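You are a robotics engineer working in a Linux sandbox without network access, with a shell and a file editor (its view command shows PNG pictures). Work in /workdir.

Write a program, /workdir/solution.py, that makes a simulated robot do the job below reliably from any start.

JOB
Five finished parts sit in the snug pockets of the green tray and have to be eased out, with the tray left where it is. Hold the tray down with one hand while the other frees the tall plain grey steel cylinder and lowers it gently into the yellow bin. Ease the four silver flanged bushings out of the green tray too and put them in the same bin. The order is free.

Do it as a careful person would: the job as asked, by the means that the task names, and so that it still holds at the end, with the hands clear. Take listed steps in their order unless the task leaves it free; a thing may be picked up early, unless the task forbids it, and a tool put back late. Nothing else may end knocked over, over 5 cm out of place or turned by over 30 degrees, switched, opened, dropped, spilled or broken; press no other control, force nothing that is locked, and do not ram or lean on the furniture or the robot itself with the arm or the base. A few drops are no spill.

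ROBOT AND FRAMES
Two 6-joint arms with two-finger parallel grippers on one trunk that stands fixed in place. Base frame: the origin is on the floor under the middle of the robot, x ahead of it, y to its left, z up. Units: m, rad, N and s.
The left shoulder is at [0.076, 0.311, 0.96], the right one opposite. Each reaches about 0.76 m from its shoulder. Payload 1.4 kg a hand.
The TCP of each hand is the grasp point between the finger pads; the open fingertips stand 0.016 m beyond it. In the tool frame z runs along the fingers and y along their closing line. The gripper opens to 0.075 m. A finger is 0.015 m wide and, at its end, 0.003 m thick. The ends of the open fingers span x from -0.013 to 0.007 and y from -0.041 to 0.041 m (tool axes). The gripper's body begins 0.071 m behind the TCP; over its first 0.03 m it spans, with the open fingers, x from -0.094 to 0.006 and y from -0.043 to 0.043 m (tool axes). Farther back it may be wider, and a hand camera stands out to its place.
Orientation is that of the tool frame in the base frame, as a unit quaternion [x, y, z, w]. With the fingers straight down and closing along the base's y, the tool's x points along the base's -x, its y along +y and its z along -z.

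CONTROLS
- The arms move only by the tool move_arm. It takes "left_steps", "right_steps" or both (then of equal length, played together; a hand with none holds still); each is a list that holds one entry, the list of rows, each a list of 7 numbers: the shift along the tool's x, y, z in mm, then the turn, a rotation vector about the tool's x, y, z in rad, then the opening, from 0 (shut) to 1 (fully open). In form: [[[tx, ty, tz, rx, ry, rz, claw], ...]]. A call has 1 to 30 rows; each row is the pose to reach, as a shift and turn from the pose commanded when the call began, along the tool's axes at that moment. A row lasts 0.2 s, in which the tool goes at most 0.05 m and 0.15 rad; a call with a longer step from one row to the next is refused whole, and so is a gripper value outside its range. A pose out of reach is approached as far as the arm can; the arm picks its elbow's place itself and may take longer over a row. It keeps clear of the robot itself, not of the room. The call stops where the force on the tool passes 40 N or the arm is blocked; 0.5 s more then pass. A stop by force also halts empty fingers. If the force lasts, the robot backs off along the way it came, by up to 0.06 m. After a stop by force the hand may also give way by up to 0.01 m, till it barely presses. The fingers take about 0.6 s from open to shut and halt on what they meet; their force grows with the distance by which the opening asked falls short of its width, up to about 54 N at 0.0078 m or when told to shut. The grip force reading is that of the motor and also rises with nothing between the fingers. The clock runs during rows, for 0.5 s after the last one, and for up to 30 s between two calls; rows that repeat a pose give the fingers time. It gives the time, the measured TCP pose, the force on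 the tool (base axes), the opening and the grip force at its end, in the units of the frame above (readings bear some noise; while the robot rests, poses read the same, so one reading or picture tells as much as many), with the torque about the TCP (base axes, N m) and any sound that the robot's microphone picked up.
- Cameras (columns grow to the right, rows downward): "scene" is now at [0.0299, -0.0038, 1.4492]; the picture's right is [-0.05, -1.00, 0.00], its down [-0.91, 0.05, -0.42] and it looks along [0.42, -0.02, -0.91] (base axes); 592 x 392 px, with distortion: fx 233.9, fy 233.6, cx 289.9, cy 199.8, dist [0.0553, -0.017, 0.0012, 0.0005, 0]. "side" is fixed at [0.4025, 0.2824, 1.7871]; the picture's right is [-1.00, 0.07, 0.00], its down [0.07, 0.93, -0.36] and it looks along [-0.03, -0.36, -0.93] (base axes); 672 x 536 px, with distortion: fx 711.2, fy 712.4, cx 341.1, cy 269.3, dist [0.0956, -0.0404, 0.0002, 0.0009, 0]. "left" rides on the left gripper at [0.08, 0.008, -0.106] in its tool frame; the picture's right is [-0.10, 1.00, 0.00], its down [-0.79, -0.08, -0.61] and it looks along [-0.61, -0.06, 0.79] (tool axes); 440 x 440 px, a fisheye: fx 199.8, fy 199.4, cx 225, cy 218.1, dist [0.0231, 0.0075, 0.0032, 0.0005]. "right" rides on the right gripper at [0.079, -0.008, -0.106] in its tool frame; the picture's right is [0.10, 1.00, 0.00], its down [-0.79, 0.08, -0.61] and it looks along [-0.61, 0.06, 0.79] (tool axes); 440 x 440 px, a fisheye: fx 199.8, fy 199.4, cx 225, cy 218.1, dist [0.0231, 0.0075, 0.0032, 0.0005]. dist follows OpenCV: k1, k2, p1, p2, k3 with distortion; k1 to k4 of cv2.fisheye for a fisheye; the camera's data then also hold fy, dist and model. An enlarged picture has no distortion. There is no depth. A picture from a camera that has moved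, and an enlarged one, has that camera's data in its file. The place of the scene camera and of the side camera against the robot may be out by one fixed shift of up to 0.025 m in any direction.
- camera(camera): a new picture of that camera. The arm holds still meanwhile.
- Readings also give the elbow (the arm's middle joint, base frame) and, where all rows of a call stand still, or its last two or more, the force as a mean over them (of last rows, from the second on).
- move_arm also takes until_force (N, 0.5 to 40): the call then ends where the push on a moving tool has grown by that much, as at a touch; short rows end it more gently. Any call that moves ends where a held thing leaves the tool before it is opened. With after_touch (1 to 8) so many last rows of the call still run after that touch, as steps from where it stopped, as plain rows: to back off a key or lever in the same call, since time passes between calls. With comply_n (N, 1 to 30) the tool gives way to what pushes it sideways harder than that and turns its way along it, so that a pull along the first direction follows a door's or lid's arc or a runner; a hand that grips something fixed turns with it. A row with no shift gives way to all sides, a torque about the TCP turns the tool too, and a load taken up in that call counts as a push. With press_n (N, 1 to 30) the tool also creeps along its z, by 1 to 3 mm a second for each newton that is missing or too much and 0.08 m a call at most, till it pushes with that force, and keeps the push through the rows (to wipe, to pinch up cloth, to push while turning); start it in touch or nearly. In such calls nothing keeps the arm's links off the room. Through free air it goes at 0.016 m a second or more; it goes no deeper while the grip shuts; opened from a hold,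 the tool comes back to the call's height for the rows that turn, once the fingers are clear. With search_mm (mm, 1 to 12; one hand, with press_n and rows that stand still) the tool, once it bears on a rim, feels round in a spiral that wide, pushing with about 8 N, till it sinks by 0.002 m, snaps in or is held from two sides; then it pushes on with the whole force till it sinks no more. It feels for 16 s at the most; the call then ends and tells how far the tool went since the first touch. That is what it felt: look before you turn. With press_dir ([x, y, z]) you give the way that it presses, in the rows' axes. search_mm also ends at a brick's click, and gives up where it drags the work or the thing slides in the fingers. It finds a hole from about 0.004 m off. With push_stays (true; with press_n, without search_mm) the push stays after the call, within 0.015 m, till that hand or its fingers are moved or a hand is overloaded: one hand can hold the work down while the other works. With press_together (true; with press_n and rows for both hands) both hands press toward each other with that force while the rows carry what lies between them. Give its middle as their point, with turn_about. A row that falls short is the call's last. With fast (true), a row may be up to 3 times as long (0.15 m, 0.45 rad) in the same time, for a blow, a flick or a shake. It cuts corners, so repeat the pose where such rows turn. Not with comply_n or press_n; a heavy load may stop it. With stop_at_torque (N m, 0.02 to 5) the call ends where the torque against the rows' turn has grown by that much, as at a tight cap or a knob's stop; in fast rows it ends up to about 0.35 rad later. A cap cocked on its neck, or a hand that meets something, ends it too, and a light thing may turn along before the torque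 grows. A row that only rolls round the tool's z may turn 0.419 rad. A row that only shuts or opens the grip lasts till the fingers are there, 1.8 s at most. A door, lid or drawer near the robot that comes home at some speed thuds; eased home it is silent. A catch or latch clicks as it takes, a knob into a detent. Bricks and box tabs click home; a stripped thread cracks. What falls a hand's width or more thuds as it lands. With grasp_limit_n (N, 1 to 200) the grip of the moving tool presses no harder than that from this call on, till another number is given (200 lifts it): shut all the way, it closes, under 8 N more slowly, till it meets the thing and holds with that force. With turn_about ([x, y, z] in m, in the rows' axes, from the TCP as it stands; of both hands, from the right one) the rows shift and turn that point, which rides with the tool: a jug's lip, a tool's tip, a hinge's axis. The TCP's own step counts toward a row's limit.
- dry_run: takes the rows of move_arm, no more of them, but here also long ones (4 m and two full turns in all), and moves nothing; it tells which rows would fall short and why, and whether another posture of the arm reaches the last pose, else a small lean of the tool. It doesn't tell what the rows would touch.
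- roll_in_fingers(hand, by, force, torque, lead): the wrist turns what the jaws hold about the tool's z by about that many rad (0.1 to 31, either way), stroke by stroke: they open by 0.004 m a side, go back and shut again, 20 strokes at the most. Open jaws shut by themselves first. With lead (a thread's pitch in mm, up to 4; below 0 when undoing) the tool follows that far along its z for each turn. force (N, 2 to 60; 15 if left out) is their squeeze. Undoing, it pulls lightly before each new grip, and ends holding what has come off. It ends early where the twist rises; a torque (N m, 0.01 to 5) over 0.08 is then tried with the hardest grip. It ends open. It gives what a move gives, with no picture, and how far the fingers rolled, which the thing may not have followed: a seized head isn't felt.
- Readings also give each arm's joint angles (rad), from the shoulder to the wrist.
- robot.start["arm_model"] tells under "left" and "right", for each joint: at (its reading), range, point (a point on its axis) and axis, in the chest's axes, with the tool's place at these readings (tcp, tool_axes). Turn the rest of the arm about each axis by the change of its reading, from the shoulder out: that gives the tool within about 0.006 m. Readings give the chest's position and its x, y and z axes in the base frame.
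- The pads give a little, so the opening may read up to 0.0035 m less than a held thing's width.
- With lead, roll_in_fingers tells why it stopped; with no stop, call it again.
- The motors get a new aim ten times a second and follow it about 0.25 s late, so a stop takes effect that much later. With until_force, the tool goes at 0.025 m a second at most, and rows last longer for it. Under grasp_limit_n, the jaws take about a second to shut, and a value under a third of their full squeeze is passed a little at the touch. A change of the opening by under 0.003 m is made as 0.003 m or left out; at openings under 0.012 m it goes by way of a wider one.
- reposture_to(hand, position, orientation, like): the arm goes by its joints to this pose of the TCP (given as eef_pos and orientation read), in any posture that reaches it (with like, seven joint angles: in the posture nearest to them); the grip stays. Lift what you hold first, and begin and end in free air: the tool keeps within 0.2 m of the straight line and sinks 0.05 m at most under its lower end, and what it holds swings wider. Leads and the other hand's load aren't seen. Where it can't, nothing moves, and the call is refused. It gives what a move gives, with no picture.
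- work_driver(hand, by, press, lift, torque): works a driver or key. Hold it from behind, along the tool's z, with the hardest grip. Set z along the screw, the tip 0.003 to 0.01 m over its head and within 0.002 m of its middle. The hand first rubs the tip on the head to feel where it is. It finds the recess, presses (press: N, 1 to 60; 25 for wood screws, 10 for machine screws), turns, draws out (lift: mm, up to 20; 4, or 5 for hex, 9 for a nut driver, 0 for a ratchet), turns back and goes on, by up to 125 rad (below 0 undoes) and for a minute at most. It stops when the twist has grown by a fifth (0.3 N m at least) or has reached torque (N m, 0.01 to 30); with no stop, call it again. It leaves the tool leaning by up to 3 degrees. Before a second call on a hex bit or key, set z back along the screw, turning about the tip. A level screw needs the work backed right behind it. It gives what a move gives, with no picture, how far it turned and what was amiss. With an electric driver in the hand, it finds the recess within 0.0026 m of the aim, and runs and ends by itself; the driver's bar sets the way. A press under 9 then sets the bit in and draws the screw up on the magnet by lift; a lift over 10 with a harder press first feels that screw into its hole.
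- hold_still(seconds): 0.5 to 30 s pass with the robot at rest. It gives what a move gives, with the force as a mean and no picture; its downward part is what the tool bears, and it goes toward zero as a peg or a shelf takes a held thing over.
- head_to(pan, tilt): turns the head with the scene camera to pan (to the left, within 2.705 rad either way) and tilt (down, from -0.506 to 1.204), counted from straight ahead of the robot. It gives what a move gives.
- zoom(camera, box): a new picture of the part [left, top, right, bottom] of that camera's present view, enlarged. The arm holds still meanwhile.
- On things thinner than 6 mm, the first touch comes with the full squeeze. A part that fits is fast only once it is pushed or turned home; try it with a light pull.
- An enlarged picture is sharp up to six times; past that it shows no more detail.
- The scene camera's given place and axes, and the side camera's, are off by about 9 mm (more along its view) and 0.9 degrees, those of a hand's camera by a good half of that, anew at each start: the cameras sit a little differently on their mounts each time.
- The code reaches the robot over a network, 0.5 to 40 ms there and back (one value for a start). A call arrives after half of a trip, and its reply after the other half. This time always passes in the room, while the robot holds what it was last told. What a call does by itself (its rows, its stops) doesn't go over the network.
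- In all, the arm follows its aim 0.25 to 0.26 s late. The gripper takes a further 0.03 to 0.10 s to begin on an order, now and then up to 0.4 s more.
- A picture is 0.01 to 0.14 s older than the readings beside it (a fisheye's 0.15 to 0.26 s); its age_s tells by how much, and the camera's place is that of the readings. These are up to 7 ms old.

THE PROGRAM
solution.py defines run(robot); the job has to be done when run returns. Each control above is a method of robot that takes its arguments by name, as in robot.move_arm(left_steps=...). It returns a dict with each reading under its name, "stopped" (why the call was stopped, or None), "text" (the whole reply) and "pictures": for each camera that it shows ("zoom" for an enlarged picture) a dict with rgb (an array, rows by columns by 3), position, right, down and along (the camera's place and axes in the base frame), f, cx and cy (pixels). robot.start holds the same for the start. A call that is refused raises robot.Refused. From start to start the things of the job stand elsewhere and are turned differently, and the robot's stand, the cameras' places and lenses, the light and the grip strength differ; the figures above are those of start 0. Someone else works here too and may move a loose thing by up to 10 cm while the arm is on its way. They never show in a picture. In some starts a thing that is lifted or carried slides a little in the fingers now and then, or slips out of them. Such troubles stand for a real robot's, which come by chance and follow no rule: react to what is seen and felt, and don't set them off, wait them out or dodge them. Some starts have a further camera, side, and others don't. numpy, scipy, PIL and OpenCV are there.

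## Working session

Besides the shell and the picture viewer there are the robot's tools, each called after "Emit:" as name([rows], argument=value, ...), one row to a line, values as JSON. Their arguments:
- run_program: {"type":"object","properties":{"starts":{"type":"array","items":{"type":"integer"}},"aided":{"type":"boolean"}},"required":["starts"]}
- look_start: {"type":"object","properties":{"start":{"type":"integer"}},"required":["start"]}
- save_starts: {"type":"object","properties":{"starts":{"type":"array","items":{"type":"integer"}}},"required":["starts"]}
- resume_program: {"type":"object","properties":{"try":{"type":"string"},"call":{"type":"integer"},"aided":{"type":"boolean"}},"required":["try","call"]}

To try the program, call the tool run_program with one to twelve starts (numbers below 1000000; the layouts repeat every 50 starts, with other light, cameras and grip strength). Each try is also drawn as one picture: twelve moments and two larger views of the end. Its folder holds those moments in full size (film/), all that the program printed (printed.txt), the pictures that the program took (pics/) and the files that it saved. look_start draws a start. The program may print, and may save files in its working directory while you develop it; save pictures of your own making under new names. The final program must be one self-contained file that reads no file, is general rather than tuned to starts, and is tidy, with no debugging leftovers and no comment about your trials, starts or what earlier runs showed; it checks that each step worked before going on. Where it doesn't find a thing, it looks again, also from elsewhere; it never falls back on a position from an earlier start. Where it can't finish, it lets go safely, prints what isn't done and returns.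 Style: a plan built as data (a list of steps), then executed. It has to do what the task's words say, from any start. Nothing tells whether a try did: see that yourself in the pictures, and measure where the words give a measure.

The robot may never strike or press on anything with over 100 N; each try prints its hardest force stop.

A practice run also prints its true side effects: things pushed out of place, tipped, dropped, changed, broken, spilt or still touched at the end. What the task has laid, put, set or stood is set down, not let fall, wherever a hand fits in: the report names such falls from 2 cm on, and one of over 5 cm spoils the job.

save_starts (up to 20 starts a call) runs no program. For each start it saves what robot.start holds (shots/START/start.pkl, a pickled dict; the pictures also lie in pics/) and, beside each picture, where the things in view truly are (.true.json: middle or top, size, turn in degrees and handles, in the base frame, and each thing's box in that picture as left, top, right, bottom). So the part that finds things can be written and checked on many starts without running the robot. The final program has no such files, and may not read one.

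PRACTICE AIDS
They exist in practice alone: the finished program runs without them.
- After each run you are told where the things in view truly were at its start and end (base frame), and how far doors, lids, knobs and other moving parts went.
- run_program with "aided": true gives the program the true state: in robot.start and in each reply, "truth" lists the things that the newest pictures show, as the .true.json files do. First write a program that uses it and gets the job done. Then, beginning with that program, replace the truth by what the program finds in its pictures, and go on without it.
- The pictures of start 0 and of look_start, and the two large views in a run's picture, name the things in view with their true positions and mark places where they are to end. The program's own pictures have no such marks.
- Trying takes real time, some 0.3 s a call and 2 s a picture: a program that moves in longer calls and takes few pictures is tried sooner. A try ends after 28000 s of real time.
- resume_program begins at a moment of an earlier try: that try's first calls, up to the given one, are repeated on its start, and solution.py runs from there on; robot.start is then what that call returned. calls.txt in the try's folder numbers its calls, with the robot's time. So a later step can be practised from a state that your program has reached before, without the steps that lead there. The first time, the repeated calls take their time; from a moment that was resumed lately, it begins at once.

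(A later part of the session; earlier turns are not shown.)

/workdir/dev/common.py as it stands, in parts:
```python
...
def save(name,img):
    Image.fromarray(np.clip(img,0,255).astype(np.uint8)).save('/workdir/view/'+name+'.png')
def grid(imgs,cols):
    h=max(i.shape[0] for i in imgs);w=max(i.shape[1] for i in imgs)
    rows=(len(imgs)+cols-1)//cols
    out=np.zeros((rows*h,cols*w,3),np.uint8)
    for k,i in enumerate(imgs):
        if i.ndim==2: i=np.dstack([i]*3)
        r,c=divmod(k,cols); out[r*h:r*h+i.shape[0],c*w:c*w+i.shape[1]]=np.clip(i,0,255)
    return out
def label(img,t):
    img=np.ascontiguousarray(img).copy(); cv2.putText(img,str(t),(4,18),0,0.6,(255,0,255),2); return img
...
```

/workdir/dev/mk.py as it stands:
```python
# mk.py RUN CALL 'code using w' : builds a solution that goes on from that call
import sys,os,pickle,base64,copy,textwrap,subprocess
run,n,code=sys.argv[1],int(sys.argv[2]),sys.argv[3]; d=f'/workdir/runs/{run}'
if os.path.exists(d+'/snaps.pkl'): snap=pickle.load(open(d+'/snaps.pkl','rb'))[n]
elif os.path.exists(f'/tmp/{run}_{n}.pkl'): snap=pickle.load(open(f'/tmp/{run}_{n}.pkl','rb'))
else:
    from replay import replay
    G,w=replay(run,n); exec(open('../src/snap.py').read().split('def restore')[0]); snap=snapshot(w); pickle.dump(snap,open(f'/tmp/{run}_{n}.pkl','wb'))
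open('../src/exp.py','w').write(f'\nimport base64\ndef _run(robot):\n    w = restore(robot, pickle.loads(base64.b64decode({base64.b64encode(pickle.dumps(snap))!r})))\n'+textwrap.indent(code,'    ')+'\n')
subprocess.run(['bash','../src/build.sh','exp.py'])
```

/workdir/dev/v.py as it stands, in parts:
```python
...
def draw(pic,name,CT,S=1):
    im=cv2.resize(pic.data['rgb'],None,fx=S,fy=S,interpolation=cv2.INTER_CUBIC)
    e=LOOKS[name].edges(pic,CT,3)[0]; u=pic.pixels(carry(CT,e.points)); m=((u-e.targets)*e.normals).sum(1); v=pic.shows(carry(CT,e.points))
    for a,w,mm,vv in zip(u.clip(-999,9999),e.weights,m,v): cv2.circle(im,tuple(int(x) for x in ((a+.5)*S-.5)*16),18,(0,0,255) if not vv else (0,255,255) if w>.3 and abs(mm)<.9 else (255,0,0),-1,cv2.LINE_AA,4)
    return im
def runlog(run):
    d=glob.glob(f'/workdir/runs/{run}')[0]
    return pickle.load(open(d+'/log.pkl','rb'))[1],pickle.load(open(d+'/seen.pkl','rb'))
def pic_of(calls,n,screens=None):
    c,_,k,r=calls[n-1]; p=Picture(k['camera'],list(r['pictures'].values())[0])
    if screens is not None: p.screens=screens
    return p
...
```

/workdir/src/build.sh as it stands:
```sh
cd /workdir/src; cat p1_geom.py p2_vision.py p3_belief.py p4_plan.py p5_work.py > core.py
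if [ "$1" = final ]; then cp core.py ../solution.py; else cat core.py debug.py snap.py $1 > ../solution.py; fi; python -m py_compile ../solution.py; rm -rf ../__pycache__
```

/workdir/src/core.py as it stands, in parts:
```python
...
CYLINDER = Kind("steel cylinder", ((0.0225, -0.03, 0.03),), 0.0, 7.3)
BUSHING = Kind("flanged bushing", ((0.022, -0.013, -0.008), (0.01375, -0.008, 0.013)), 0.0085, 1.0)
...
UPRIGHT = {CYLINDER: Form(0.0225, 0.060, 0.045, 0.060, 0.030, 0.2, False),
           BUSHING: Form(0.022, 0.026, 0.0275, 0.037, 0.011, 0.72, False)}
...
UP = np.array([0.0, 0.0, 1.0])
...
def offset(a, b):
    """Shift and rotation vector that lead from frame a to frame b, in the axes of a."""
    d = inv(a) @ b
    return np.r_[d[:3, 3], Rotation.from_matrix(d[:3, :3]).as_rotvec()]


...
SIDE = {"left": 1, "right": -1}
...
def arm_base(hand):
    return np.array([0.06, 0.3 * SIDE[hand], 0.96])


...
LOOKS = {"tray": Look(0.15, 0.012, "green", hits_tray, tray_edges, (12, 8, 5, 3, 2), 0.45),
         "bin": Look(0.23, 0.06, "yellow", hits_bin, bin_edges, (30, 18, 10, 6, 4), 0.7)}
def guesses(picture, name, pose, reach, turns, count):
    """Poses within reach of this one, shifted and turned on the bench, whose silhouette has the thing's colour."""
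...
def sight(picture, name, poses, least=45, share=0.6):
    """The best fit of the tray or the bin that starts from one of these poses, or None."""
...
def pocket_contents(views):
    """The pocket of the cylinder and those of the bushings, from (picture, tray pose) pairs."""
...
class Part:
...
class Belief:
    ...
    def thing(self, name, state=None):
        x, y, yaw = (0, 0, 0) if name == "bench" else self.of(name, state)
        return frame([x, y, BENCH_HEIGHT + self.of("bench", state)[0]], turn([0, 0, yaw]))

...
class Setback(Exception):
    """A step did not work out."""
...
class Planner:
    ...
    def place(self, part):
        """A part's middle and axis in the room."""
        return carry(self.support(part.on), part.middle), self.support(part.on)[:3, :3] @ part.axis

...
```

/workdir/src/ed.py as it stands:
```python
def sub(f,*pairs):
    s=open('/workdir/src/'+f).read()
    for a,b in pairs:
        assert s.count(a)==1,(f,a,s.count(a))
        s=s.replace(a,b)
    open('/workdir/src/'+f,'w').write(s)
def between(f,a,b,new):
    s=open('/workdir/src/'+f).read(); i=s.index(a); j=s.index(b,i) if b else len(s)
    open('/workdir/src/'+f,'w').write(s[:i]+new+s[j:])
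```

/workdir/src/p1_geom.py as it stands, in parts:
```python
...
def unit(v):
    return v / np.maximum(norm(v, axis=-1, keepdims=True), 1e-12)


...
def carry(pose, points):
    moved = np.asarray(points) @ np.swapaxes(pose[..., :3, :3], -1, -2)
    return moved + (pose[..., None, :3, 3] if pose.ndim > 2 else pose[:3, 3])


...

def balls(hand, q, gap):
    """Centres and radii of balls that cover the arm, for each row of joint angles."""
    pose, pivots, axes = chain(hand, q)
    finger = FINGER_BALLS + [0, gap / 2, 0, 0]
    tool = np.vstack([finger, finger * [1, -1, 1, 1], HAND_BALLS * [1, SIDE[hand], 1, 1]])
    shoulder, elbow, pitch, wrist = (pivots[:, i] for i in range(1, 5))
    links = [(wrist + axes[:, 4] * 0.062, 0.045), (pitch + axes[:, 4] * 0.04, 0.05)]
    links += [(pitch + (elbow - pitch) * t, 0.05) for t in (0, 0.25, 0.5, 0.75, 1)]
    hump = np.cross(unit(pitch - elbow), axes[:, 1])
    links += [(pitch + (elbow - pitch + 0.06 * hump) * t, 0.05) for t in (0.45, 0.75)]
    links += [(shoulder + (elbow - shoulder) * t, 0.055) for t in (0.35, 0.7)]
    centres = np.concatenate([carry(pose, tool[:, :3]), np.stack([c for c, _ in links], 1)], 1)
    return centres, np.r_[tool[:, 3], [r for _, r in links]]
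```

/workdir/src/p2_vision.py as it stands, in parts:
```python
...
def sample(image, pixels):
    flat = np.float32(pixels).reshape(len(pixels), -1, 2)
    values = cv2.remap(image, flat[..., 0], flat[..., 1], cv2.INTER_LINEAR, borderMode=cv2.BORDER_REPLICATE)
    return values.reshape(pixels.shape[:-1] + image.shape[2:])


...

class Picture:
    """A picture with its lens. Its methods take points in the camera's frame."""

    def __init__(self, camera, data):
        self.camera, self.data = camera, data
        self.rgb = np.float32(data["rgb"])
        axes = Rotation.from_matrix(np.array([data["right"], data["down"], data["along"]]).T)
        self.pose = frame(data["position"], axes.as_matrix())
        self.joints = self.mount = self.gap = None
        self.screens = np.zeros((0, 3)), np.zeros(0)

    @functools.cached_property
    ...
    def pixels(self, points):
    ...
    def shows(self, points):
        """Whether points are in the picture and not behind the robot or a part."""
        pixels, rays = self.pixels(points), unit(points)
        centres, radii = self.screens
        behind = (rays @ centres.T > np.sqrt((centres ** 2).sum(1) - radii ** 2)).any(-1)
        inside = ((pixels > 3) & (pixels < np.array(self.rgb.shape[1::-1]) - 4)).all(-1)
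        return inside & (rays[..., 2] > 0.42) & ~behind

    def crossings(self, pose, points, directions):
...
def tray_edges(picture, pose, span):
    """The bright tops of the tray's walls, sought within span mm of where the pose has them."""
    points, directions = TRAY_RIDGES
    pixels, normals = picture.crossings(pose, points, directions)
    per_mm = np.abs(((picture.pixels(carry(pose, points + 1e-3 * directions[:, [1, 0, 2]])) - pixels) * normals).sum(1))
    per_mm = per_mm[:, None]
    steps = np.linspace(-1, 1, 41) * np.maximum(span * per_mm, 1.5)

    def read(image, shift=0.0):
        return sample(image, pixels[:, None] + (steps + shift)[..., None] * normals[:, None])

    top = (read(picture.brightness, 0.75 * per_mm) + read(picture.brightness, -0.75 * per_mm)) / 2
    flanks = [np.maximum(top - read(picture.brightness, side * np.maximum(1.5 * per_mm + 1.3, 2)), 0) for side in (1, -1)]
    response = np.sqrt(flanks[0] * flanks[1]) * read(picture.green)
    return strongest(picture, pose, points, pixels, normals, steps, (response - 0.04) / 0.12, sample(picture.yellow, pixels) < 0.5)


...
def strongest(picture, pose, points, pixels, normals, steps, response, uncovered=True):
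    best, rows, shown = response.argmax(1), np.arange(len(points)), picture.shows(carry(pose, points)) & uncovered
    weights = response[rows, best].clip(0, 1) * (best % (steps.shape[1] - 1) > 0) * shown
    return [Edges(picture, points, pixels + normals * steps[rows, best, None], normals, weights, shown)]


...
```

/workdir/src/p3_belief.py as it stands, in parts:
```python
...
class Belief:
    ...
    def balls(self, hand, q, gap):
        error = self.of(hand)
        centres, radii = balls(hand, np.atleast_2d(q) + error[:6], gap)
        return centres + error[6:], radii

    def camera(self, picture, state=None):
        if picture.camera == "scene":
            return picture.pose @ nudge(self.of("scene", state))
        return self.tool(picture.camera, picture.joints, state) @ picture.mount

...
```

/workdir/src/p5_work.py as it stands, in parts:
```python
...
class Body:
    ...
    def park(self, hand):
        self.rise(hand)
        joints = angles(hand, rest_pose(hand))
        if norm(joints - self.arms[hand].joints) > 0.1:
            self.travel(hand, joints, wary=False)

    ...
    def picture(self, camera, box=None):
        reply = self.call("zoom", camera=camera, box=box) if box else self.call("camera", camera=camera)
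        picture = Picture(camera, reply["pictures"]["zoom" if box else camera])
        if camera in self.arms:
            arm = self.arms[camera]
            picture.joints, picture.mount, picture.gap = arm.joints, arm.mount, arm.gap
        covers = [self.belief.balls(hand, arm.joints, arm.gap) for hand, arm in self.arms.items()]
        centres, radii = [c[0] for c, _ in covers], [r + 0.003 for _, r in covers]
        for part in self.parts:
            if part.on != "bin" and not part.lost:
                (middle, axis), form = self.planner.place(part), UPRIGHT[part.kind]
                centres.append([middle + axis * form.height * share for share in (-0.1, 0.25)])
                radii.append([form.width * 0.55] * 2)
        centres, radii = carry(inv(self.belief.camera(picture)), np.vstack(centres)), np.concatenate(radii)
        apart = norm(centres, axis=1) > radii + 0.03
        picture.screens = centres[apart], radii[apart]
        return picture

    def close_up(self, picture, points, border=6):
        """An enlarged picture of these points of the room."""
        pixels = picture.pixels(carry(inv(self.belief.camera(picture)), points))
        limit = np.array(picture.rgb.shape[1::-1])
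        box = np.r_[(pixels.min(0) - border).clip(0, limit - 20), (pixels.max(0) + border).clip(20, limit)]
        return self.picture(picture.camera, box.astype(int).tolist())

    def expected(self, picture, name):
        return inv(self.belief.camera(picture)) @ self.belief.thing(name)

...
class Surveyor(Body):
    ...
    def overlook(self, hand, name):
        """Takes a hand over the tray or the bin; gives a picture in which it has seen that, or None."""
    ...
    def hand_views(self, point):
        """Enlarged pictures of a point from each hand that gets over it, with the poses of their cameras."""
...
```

View /workdir/view/a.png

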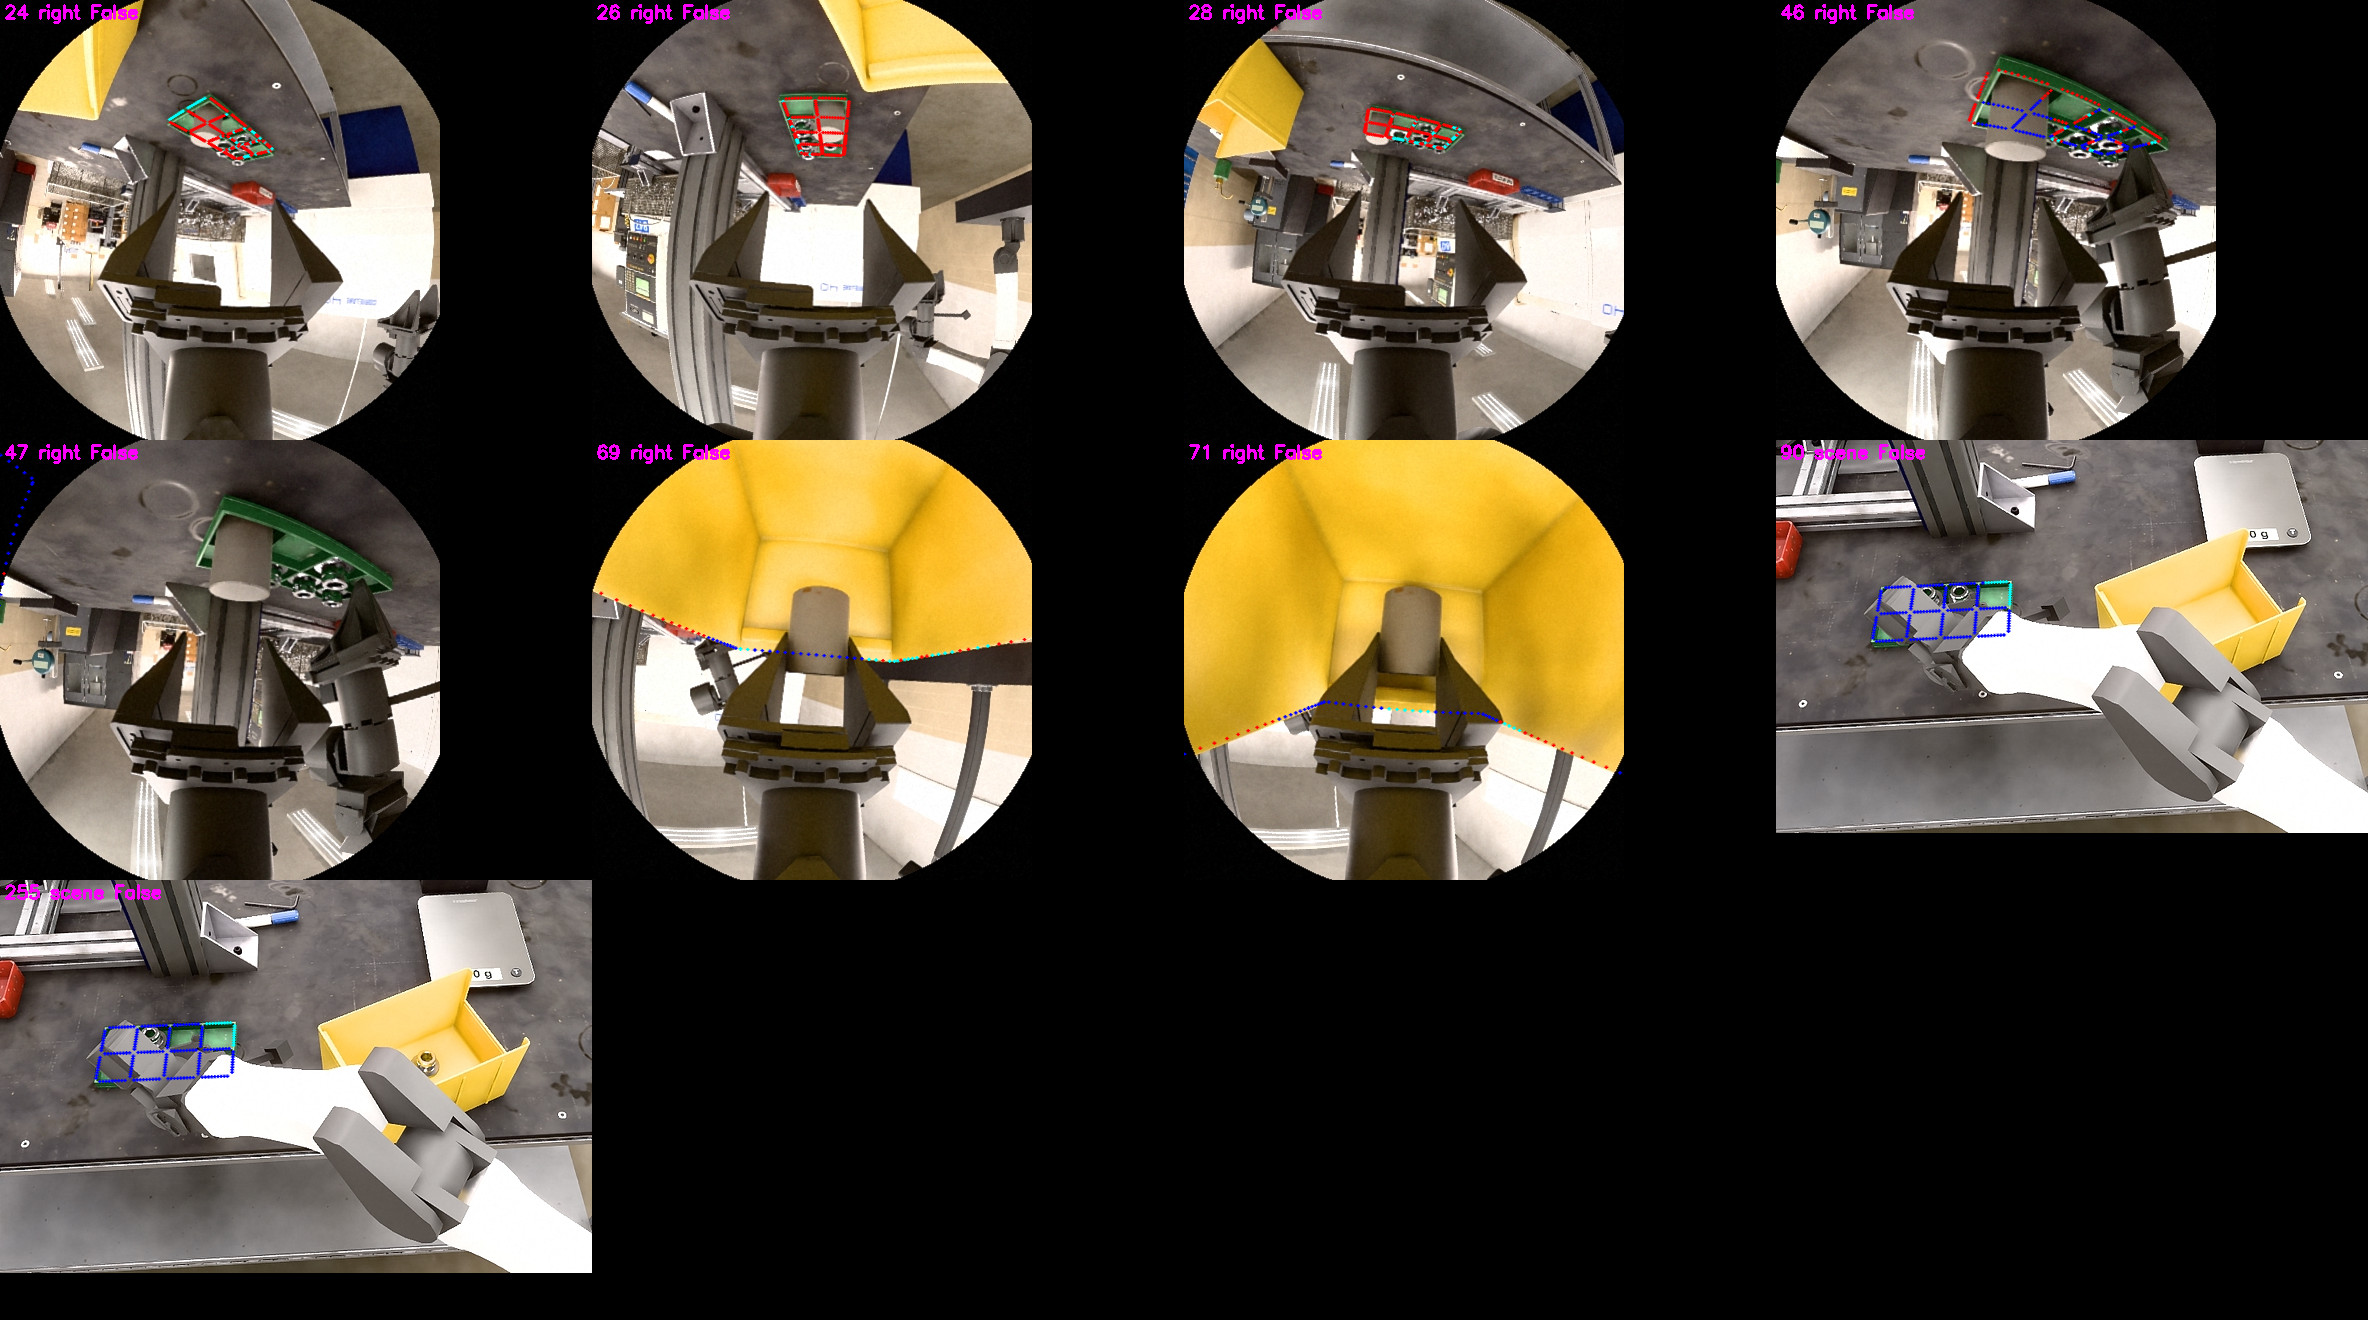

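```bash
cd /workdir/dev; cat > a.py <<'EOF'
from v import *
ims=[]
for d in sorted(glob.glob('/workdir/runs/02[4569]_*')):
    run=d[14:]; calls,seen=runlog(run)
    for e in seen:
        if e['ok'] or e['name']!='tray' or e['mount'] is None: continue
        p=pic_of(calls,e['call'],e['screens']); x=e['before']
        s=sight(p,'tray',[x]+guesses(p,'tray',x,0.03,np.radians([-5,0,5]),1),0,0)
        eye=inv(x)[:3,3]
        print(run,e['call'],p.camera,'dist %.2f elev %.0f'%(norm(eye),np.degrees(np.arcsin(eye[2]/norm(eye)))),s and (s.matched,'%.2f'%s.share,offset(x,s.pose)*1000))
        ims.append(label(draw(p,'tray',s.pose if s else x,2)[40:480,150:750],f"{run[4:]} {e['call']}"))
save('a',cv2.resize(grid(ims[:30],5),None,fx=.6,fy=.6,interpolation=cv2.INTER_AREA))
EOF
python a.py
```

```text
024_start10 23 right dist 0.40 elev 33 (np.int64(78), '0.39', array([ -4.9,   4.5,   8.7,  10.4,  18. , -14.9]))
024_start10 25 right dist 0.40 elev 33 (np.int64(97), '0.49', array([ -1.5,   7.2,   3.8,  18.6,   9.6, -10.9]))
024_start10 27 right dist 0.47 elev 34 (np.int64(72), '0.36', array([ -7.5,  -2.6,   6.2,  32.1,  52.4, -74.3]))
024_start12 23 right dist 0.39 elev 34 (np.int64(96), '0.48', array([-0.1, -1.1,  0.8, -1.4, -1.7, -8.6]))
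024_start12 25 right dist 0.47 elev 36 (np.int64(89), '0.45', array([ 2.2,  4.1, -0.8, 10.2, -5.3, -7.1]))
024_start23 30 right dist 0.35 elev 48 (np.int64(88), '0.51', array([ 2.3, -1.1,  1.1, -1.4,  0.8, -0.9]))
024_start34 23 right dist 0.41 elev 33 (np.int64(73), '0.37', array([ -6.9,  -0. ,   7.8,  -1.3,  11.4, -10.7]))
024_start34 25 right dist 0.41 elev 33 (np.int64(85), '0.43', array([-6.6,  0. ,  2.6,  7.6,  0. , -6.4]))
025_start0 25 right dist 0.34 elev 48 (np.int64(92), '0.47', array([  5.5,  -2.4,   3.9, -22.3,  -2.9, -24.6]))
025_start0 27 right dist 0.40 elev 49 (np.int64(86), '0.45', array([  3.7,  -3.7,   4.1, -23.4,   1.8, -26.5]))
025_start0 29 right dist 0.40 elev 49 (np.int64(115), '0.58', array([  7.7,  -1.4,   7.7, -18.8,  -8.4, -23.8]))
025_start0 76 right dist 0.39 elev 35 (np.int64(71), '0.49', array([ 1.9, -3.2,  2.5, -2.1, -2.3, -1.1]))
026_start33 25 right dist 0.35 elev 48 (np.int64(106), '0.54', array([  7.5,  -3.5,   0.8, -16.2, -15.6,  -6.5]))
026_start33 27 right dist 0.40 elev 49 (np.int64(103), '0.52', array([  6.5,  -4.6,   0.9, -10.7, -15.6,  -7.4]))
026_start33 29 right dist 0.40 elev 50 (np.int64(101), '0.51', array([  9.9,  -2. ,   2.6,  -4. , -22.7,  -6.3]))
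026_start34 25 right dist 0.48 elev 35 (np.int64(68), '0.34', array([-3.7,  3.3,  6.2,  0.8, 23.7, -1.4]))
026_start34 27 right dist 0.41 elev 34 (np.int64(80), '0.40', array([-4.9, -0.1,  5.8,  5.6,  8. , -0.9]))
026_start38 24 right dist 0.41 elev 32 (np.int64(88), '0.44', array([ 11.5, -16.9,  -7.1, -56.7,  17.1, -56.8]))
026_start38 26 right dist 0.48 elev 35 (np.int64(78), '0.39', array([ 10.9, -18. ,  -9. , -55.3,  24.9, -65.2]))
026_start38 28 right dist 0.48 elev 34 (np.int64(97), '0.49', array([  5.7,  21.2,   9.9,  -5.5, -27.5,  -9.9]))
026_start44 25 right dist 0.40 elev 33 (np.int64(60), '0.30', array([-3.3, -9. ,  7.5,  6.2,  5.4, -2.9]))
026_start44 27 right dist 0.47 elev 35 (np.int64(100), '0.51', array([  0.6,  12.9,   3.9,  31.9,   1.2, -14.7]))
026_start62 25 right dist 0.39 elev 34 (np.int64(85), '0.43', array([ -2.6,  -9. ,   9.8, -36.9, -19.8,  24.2]))
026_start62 181 left dist 0.24 elev 53 (np.int64(16), '0.94', array([ 1. , -0.7, -3. , -5.9,  3.2,  4.6]))
026_start62 220 left dist 0.49 elev 28 None
026_start62 236 left dist 0.22 elev 52 None
026_start62 243 left dist 0.48 elev 30 None
026_start62 251 right dist 0.66 elev 12 None
029_start54 24 right dist 0.40 elev 32 (np.int64(78), '0.39', array([-5. , 19. , 12.2, 43.7, 12.9, 42.5]))
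029_start54 26 right dist 0.47 elev 34 (np.int64(94), '0.47', array([  3.1,   3.9,   4.1,   5.8, -16.1,  -3.8]))
029_start56 25 right dist 0.35 elev 46 (np.int64(117), '0.59', array([-2.1, -4.6,  2.8,  3.1,  3.5, -0.1]))
029_start56 27 right dist 0.40 elev 33 (np.int64(99), '0.53', array([-0. , -3.8,  3.9, -3.2, -3.8, -6.6]))
029_start56 29 right dist 0.46 elev 49 (np.int64(114), '0.58', array([-4.1, -1.6,  1.2,  5. ,  4.6, -1.7]))
029_start60 24 right dist 0.41 elev 33 (np.int64(104), '0.53', array([  3.7,  -1.4,   9. ,  -6.7, -15.6, -20.5]))
029_start60 26 right dist 0.41 elev 34 (np.int64(112), '0.57', array([  2.8,  -5.6,   4.1, -23.7, -13.9, -13. ]))
029_start60 28 right dist 0.47 elev 35 (np.int64(75), '0.38', array([  4.9,   4. ,   8.1, -43. , -46.6, -66.5]))
029_start60 46 right dist 0.23 elev 29 (np.int64(47), '0.57', array([ 10.8, -16.9, -10.6,  20.3, -30.5, -10.7]))
029_start66 25 right dist 0.39 elev 34 (np.int64(106), '0.54', array([ 0. , -1.9,  4. , -1.2, -1.5, -9.5]))
029_start66 27 right dist 0.46 elev 36 (np.int64(107), '0.55', array([ 0.7, -2.9,  2.2, -3. , -4.7, -8.7]))
029_start66 29 right dist 0.46 elev 36 (np.int64(78), '0.55', array([-2. , -4.5,  1.9, -1.2, 16.1, -8.2]))
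029_start69 25 right dist 0.35 elev 46 (np.int64(90), '0.46', array([ 0.7,  0.6,  2. , -5. , -9.8, -5.9]))
029_start69 27 right dist 0.40 elev 48 (np.int64(100), '0.51', array([ 0.3,  0.7,  1.9, -6.4, -8.1, -4.8]))
029_start69 29 right dist 0.47 elev 35 (np.int64(50), '0.29', array([ -1.9,   3.5,   2.7,   4.8,  -3.3, -12.8]))
029_start76 24 right dist 0.35 elev 47 (np.int64(104), '0.53', array([-4.8,  1.3,  5.4, 14.1, 25.7,  3.2]))
029_start76 26 right dist 0.40 elev 49 (np.int64(103), '0.54', array([-5.5,  1.1,  7.4,  8.1, 20.7,  1.4]))
029_start76 28 right dist 0.47 elev 35 (np.int64(53), '0.31', array([-16.3,  -2.3,   3.2,  -3.9,  31. ,  15.4]))
```

View /workdir/view/a.png

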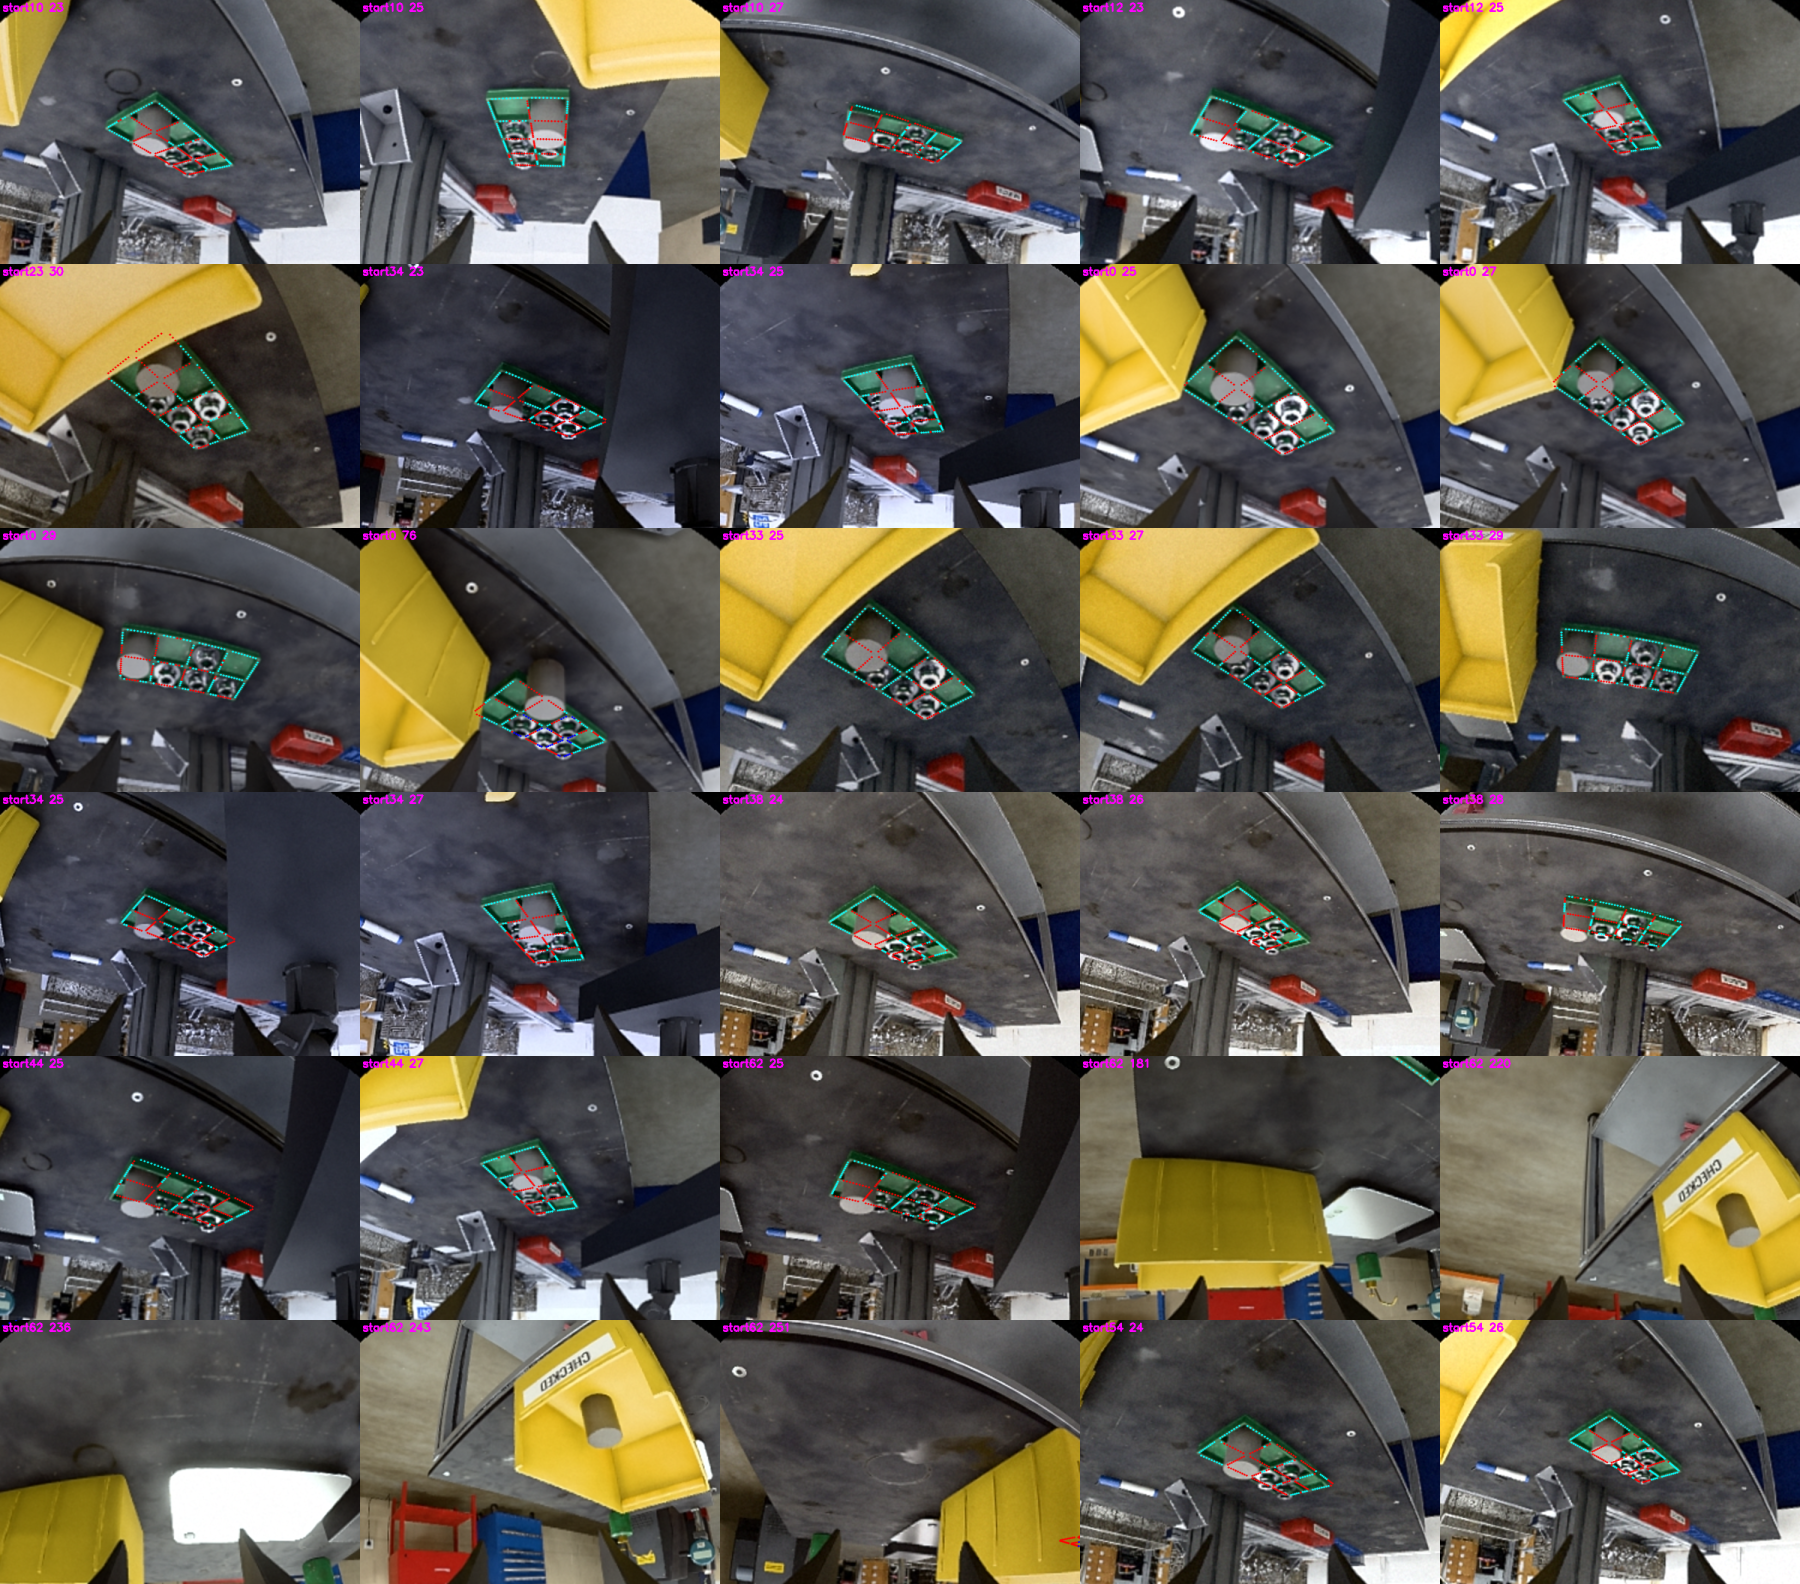

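```bash
cd /workdir/src && cat > /tmp/e.py <<'EOF'
from ed import *
between('p5_work.py','    def inspect(self):','    def hand_views(','''    def count_parts(self):
        """Notes what is in which pocket, if the views of the tray so far show all five parts."""
        cylinder, bushings = pocket_contents([(view, self.expected(view, "tray")) for view in self.tray_views])
        if len(bushings) == 4:
            for kind, pocket in [(CYLINDER, cylinder)] + [(BUSHING, pocket) for pocket in bushings]:
                self.parts.append(Part(kind, "tray", pocket + UP * UPRIGHT[kind].height / 2, UP))

    def inspect(self):
        """Lets each hand look at tray and bin to learn its own errors, and finds the parts."""
        def reach(hand, name="tray"):
            return norm(self.belief.thing(name)[:3, 3] - arm_base(hand))

        for hand in sorted(SIDE, key=reach):
            for name in sorted(LOOKS, key=functools.partial(reach, hand)):
                picture = self.overlook(hand, name)
                if picture and name == "tray" and not self.parts:
                    self.tray_views.append(picture)
                    self.count_parts()
            self.park(hand)
        if not self.parts:
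            self.astray = True
            raise Setback("the five parts are not all seen in the tray")

''')
EOF
PYTHONPATH=. python /tmp/e.py; cd ../dev; python mk.py 029_start60 45 '
p=w.picture("right")
for z in (p, w.close_up(p, carry(w.belief.thing("tray"), TRAY_RIDGES[0]), 20)):
    x=w.expected(z,"tray")
    for g in [x]+guesses(z,"tray",x,0.03,np.radians([-5,0,5]),1):
        s=sight(z,"tray",[g],0,0); print(z.rgb.shape, s and (s.matched,s.share,offset(x,s.pose)*1000))
w.observe(z,"tray"); w.observe(p,"tray")'
```

```text
(no output)
```

Emit:
resume_program(try="029_start60", call=45)

```text
start 60: the program ran to its end; ended at 82 s after 3 calls; force stops 0; side effects: pack tray is still touched; picture: runs/030_start60/film.png
truly, at the start (base frame, m): pocket tray middle [0.57, 0.245, 0.723], turned -90.0 degrees; steel blank middle [0.545, 0.169, 0.749], turned -90.0 degrees; parts bin middle [0.491, -0.125, 0.777], turned 23.0 degrees; flanged bushing middle [0.545, 0.27, 0.732], turned -90.0 degrees; flanged bushing middle [0.595, 0.27, 0.732], turned -90.0 degrees; flanged bushing middle [0.595, 0.22, 0.732], turned -90.0 degrees; flanged bushing middle [0.595, 0.321, 0.732], turned -90.0 degrees; bench scale tare button middle [0.689, -0.315, 0.734], slid to -0.0 (shut 0.0, open 0.002); bench scale middle [0.775, -0.26, 0.724], turned -90.0 degrees
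truly, at the end (base frame, m): pocket tray middle [0.57, 0.245, 0.723], turned -90.0 degrees; steel blank middle [0.545, 0.169, 0.749], turned -90.0 degrees; parts bin middle [0.491, -0.125, 0.777], turned 23.0 degrees; flanged bushing middle [0.545, 0.27, 0.732], turned -90.0 degrees; flanged bushing middle [0.595, 0.27, 0.732], turned -90.0 degrees; flanged bushing middle [0.595, 0.22, 0.732], turned -90.0 degrees; flanged bushing middle [0.595, 0.321, 0.732], turned -90.0 degrees; reject tray middle [0.707, 0.585, 0.735], turned -90.0 degrees; marker pen middle [0.85, 0.105, 0.724], turned -82.0 degrees; hex key middle [0.91, 0.085, 0.717], turned -102.0 degrees
truly, parts that move: bench scale tare button slides from 0 (shut) to 2 (open) mm: -0 at the start, -0 to -0 on the way, -0 at the end; gauge lifting lever turns from 0 (shut) to 60 (open) degrees: 0 at the start, 0 to 0 on the way, 0 at the end; gauge plunger slides from 0 (shut) to 21 (open) mm: -0 at the start, -0 to -0 on the way, -0 at the end
(440, 440, 3) (np.int64(47), np.float64(0.5802469135802469), array([ 10.8, -17. , -10.7,  20.7, -31.6,  -9.5]))
(440, 440, 3) (np.int64(39), np.float64(0.5), array([  9.5,  -8.7,  -5. ,  39.9,   0.1, -48.3]))
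(440, 440, 3) (np.int64(44), np.float64(0.5301204819277109), array([ 11. , -17.5, -10.4,  11.3, -27.7, -11.9]))
(440, 440, 3) (np.int64(46), np.float64(0.5609756097560976), array([ 11. , -16.6, -10.1,  17.7, -31.1,  -8.6]))
```

```bash
cd /workdir/dev; cat ../runs/030_start60/dbg.txt; grep "learn right" ../runs/029_start60/dbg.txt | head -4; python v.py 030_start60 True
```

```text
  3    NOT SEEN right tray
  3    NOT SEEN right tray
 22    learn right bin True 141 0.99 news [ 13.6 -14.5   1.3] left [ 1.4 -1.8  0.3] thing [-13.8  -5.   -1.6]
 54    learn right tray True 70 0.80 news [-2.2 -3.5 -5.4] left [-0.  -0.2  0.2] thing [-0.5 -0.6 -0. ]
 57    learn right tray True 73 0.89 news [-0.9 -1.2  1.2] left [-0.3 -0.1  0.4] thing [-0.4 -0.2  0.2]
 66    learn right bin True 56 0.90 news [ 1.1 -0.3  0.1] left [ 0.1  0.8 -0.1] thing [-0.3  0.2 -0.1]
```

View /workdir/view/a.png

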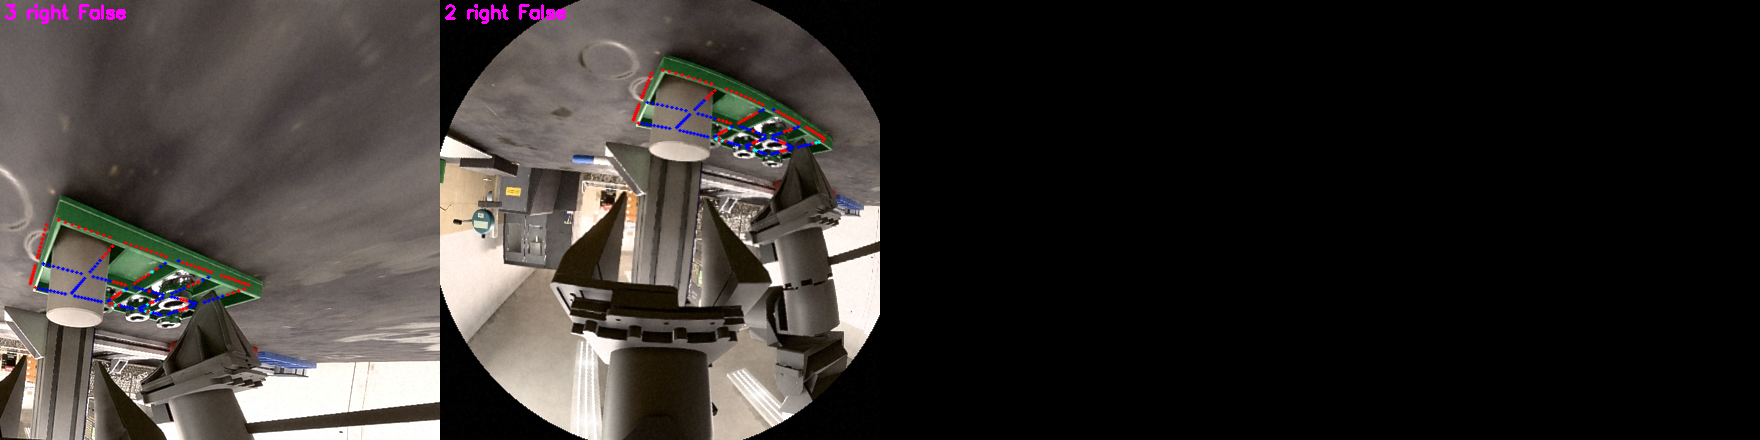

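```bash
cd /workdir/src && cat > /tmp/e.py <<'EOF'
from ed import *
sub('p2_vision.py',
('''class Picture:
''','''def behind(points, balls):
    """Whether points are hidden from the origin by any of these balls (x, y, z, radius)."""
    return (unit(points) @ balls[:, :3].T > np.sqrt(np.abs(balls ** 2 @ [1, 1, 1, -1]))).any(-1)


def carry_balls(pose, balls):
    return np.c_[carry(pose, balls[:, :3]), balls[:, 3]]


class Picture:
'''),
('''        self.screens = np.zeros((0, 3)), np.zeros(0)
''','''        self.screens = np.zeros((0, 4))   # balls round the robot and the parts
        self.cargo = np.zeros((0, 4))     # those round the parts, in the tray's frame
'''),
('''        pixels, rays = self.pixels(points), unit(points)
        centres, radii = self.screens
        behind = (rays @ centres.T > np.sqrt((centres ** 2).sum(1) - radii ** 2)).any(-1)
''','''        pixels = self.pixels(points)
'''),
('''inside & (rays[..., 2] > 0.42) & ~behind
''','''inside & (unit(points)[..., 2] > 0.42) & ~behind(points, self.screens)
'''),
('''    return strongest(picture, pose, points, pixels, normals, steps, (response - 0.04) / 0.12, sample(picture.yellow, pixels) < 0.5)
''','''    uncovered = (sample(picture.yellow, pixels) < 0.5) & ~behind(carry(pose, points), carry_balls(pose, picture.cargo))
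    return strongest(picture, pose, points, pixels, normals, steps, (response - 0.04) / 0.12, uncovered)
'''))
sub('p1_geom.py',('def balls(hand, q, gap):','def arm_balls(hand, q, gap):'))
sub('p3_belief.py',('centres, radii = balls(hand,','centres, radii = arm_balls(hand,'))
between('p5_work.py','        covers = [self.belief.balls(','    def close_up(','''        cargo = np.zeros((0, 4))
        for part in self.parts:
            if part.on != "bin" and not part.lost:
                (middle, axis), form = self.planner.place(part), UPRIGHT[part.kind]
                cargo = np.vstack([cargo, *(np.r_[middle + axis * form.height * z, form.width * 0.55] for z in (-0.1, 0.25))])
        arms = [self.belief.balls(hand, arm.joints, arm.gap) for hand, arm in self.arms.items()]
        screens = np.vstack([cargo, *(np.c_[centres[0], radii] for centres, radii in arms)])
        screens = carry_balls(inv(self.belief.camera(picture)), screens) + [0, 0, 0, 0.002]
        picture.screens = screens[norm(screens[:, :3], axis=1) > screens[:, 3] + 0.03]
        picture.cargo = carry_balls(inv(self.belief.thing("tray")), cargo)
        return picture

''')
EOF
PYTHONPATH=. python /tmp/e.py; cd ../dev; sed -i 's/if screens is not None: p.screens=screens/if screens is not None: p.screens=np.c_[screens[0],screens[1]] if isinstance(screens,tuple) else screens/' v.py; python mk.py 029_start60 45 '
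p=w.picture("right")
x=w.expected(p,"tray")
for g in [x]+guesses(p,"tray",x,0.03,np.radians([-5,0,5]),1):
    s=sight(p,"tray",[g],0,0); print(s and (s.matched,s.share,offset(x,s.pose)*1000))
print(w.observe(p,"tray"))'
```

```text
(no output)
```

Emit:
resume_program(try="029_start60", call=45)

```text
start 60: the program ran to its end; ended at 82 s after 2 calls; force stops 0; side effects: pack tray is still touched; picture: runs/031_start60/film.png
truly, at the start (base frame, m): pocket tray middle [0.57, 0.245, 0.723], turned -90.0 degrees; steel blank middle [0.545, 0.169, 0.749], turned -90.0 degrees; parts bin middle [0.491, -0.125, 0.777], turned 23.0 degrees; flanged bushing middle [0.545, 0.27, 0.732], turned -90.0 degrees; flanged bushing middle [0.595, 0.27, 0.732], turned -90.0 degrees; flanged bushing middle [0.595, 0.22, 0.732], turned -90.0 degrees; flanged bushing middle [0.595, 0.321, 0.732], turned -90.0 degrees; bench scale tare button middle [0.689, -0.315, 0.734], slid to -0.0 (shut 0.0, open 0.002); bench scale middle [0.775, -0.26, 0.724], turned -90.0 degrees
truly, at the end (base frame, m): pocket tray middle [0.57, 0.245, 0.723], turned -90.0 degrees; steel blank middle [0.545, 0.169, 0.749], turned -90.0 degrees; parts bin middle [0.491, -0.125, 0.777], turned 23.0 degrees; flanged bushing middle [0.545, 0.27, 0.732], turned -90.0 degrees; flanged bushing middle [0.595, 0.27, 0.732], turned -90.0 degrees; flanged bushing middle [0.595, 0.22, 0.732], turned -90.0 degrees; flanged bushing middle [0.595, 0.321, 0.732], turned -90.0 degrees; reject tray middle [0.707, 0.585, 0.735], turned -90.0 degrees; marker pen middle [0.85, 0.105, 0.724], turned -82.0 degrees; hex key middle [0.91, 0.085, 0.717], turned -102.0 degrees
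truly, parts that move: bench scale tare button slides from 0 (shut) to 2 (open) mm: -0 at the start, -0 to -0 on the way, -0 at the end
(np.int64(29), np.float64(0.47540983606557374), array([  2.2,  -9.8,  -4.3,  11.5, -11.2, -30.6]))
(np.int64(32), np.float64(0.5925925925925926), array([  8.5,  -4.8,  -0.7,  22.2,  -7.6, -39.7]))
False
```

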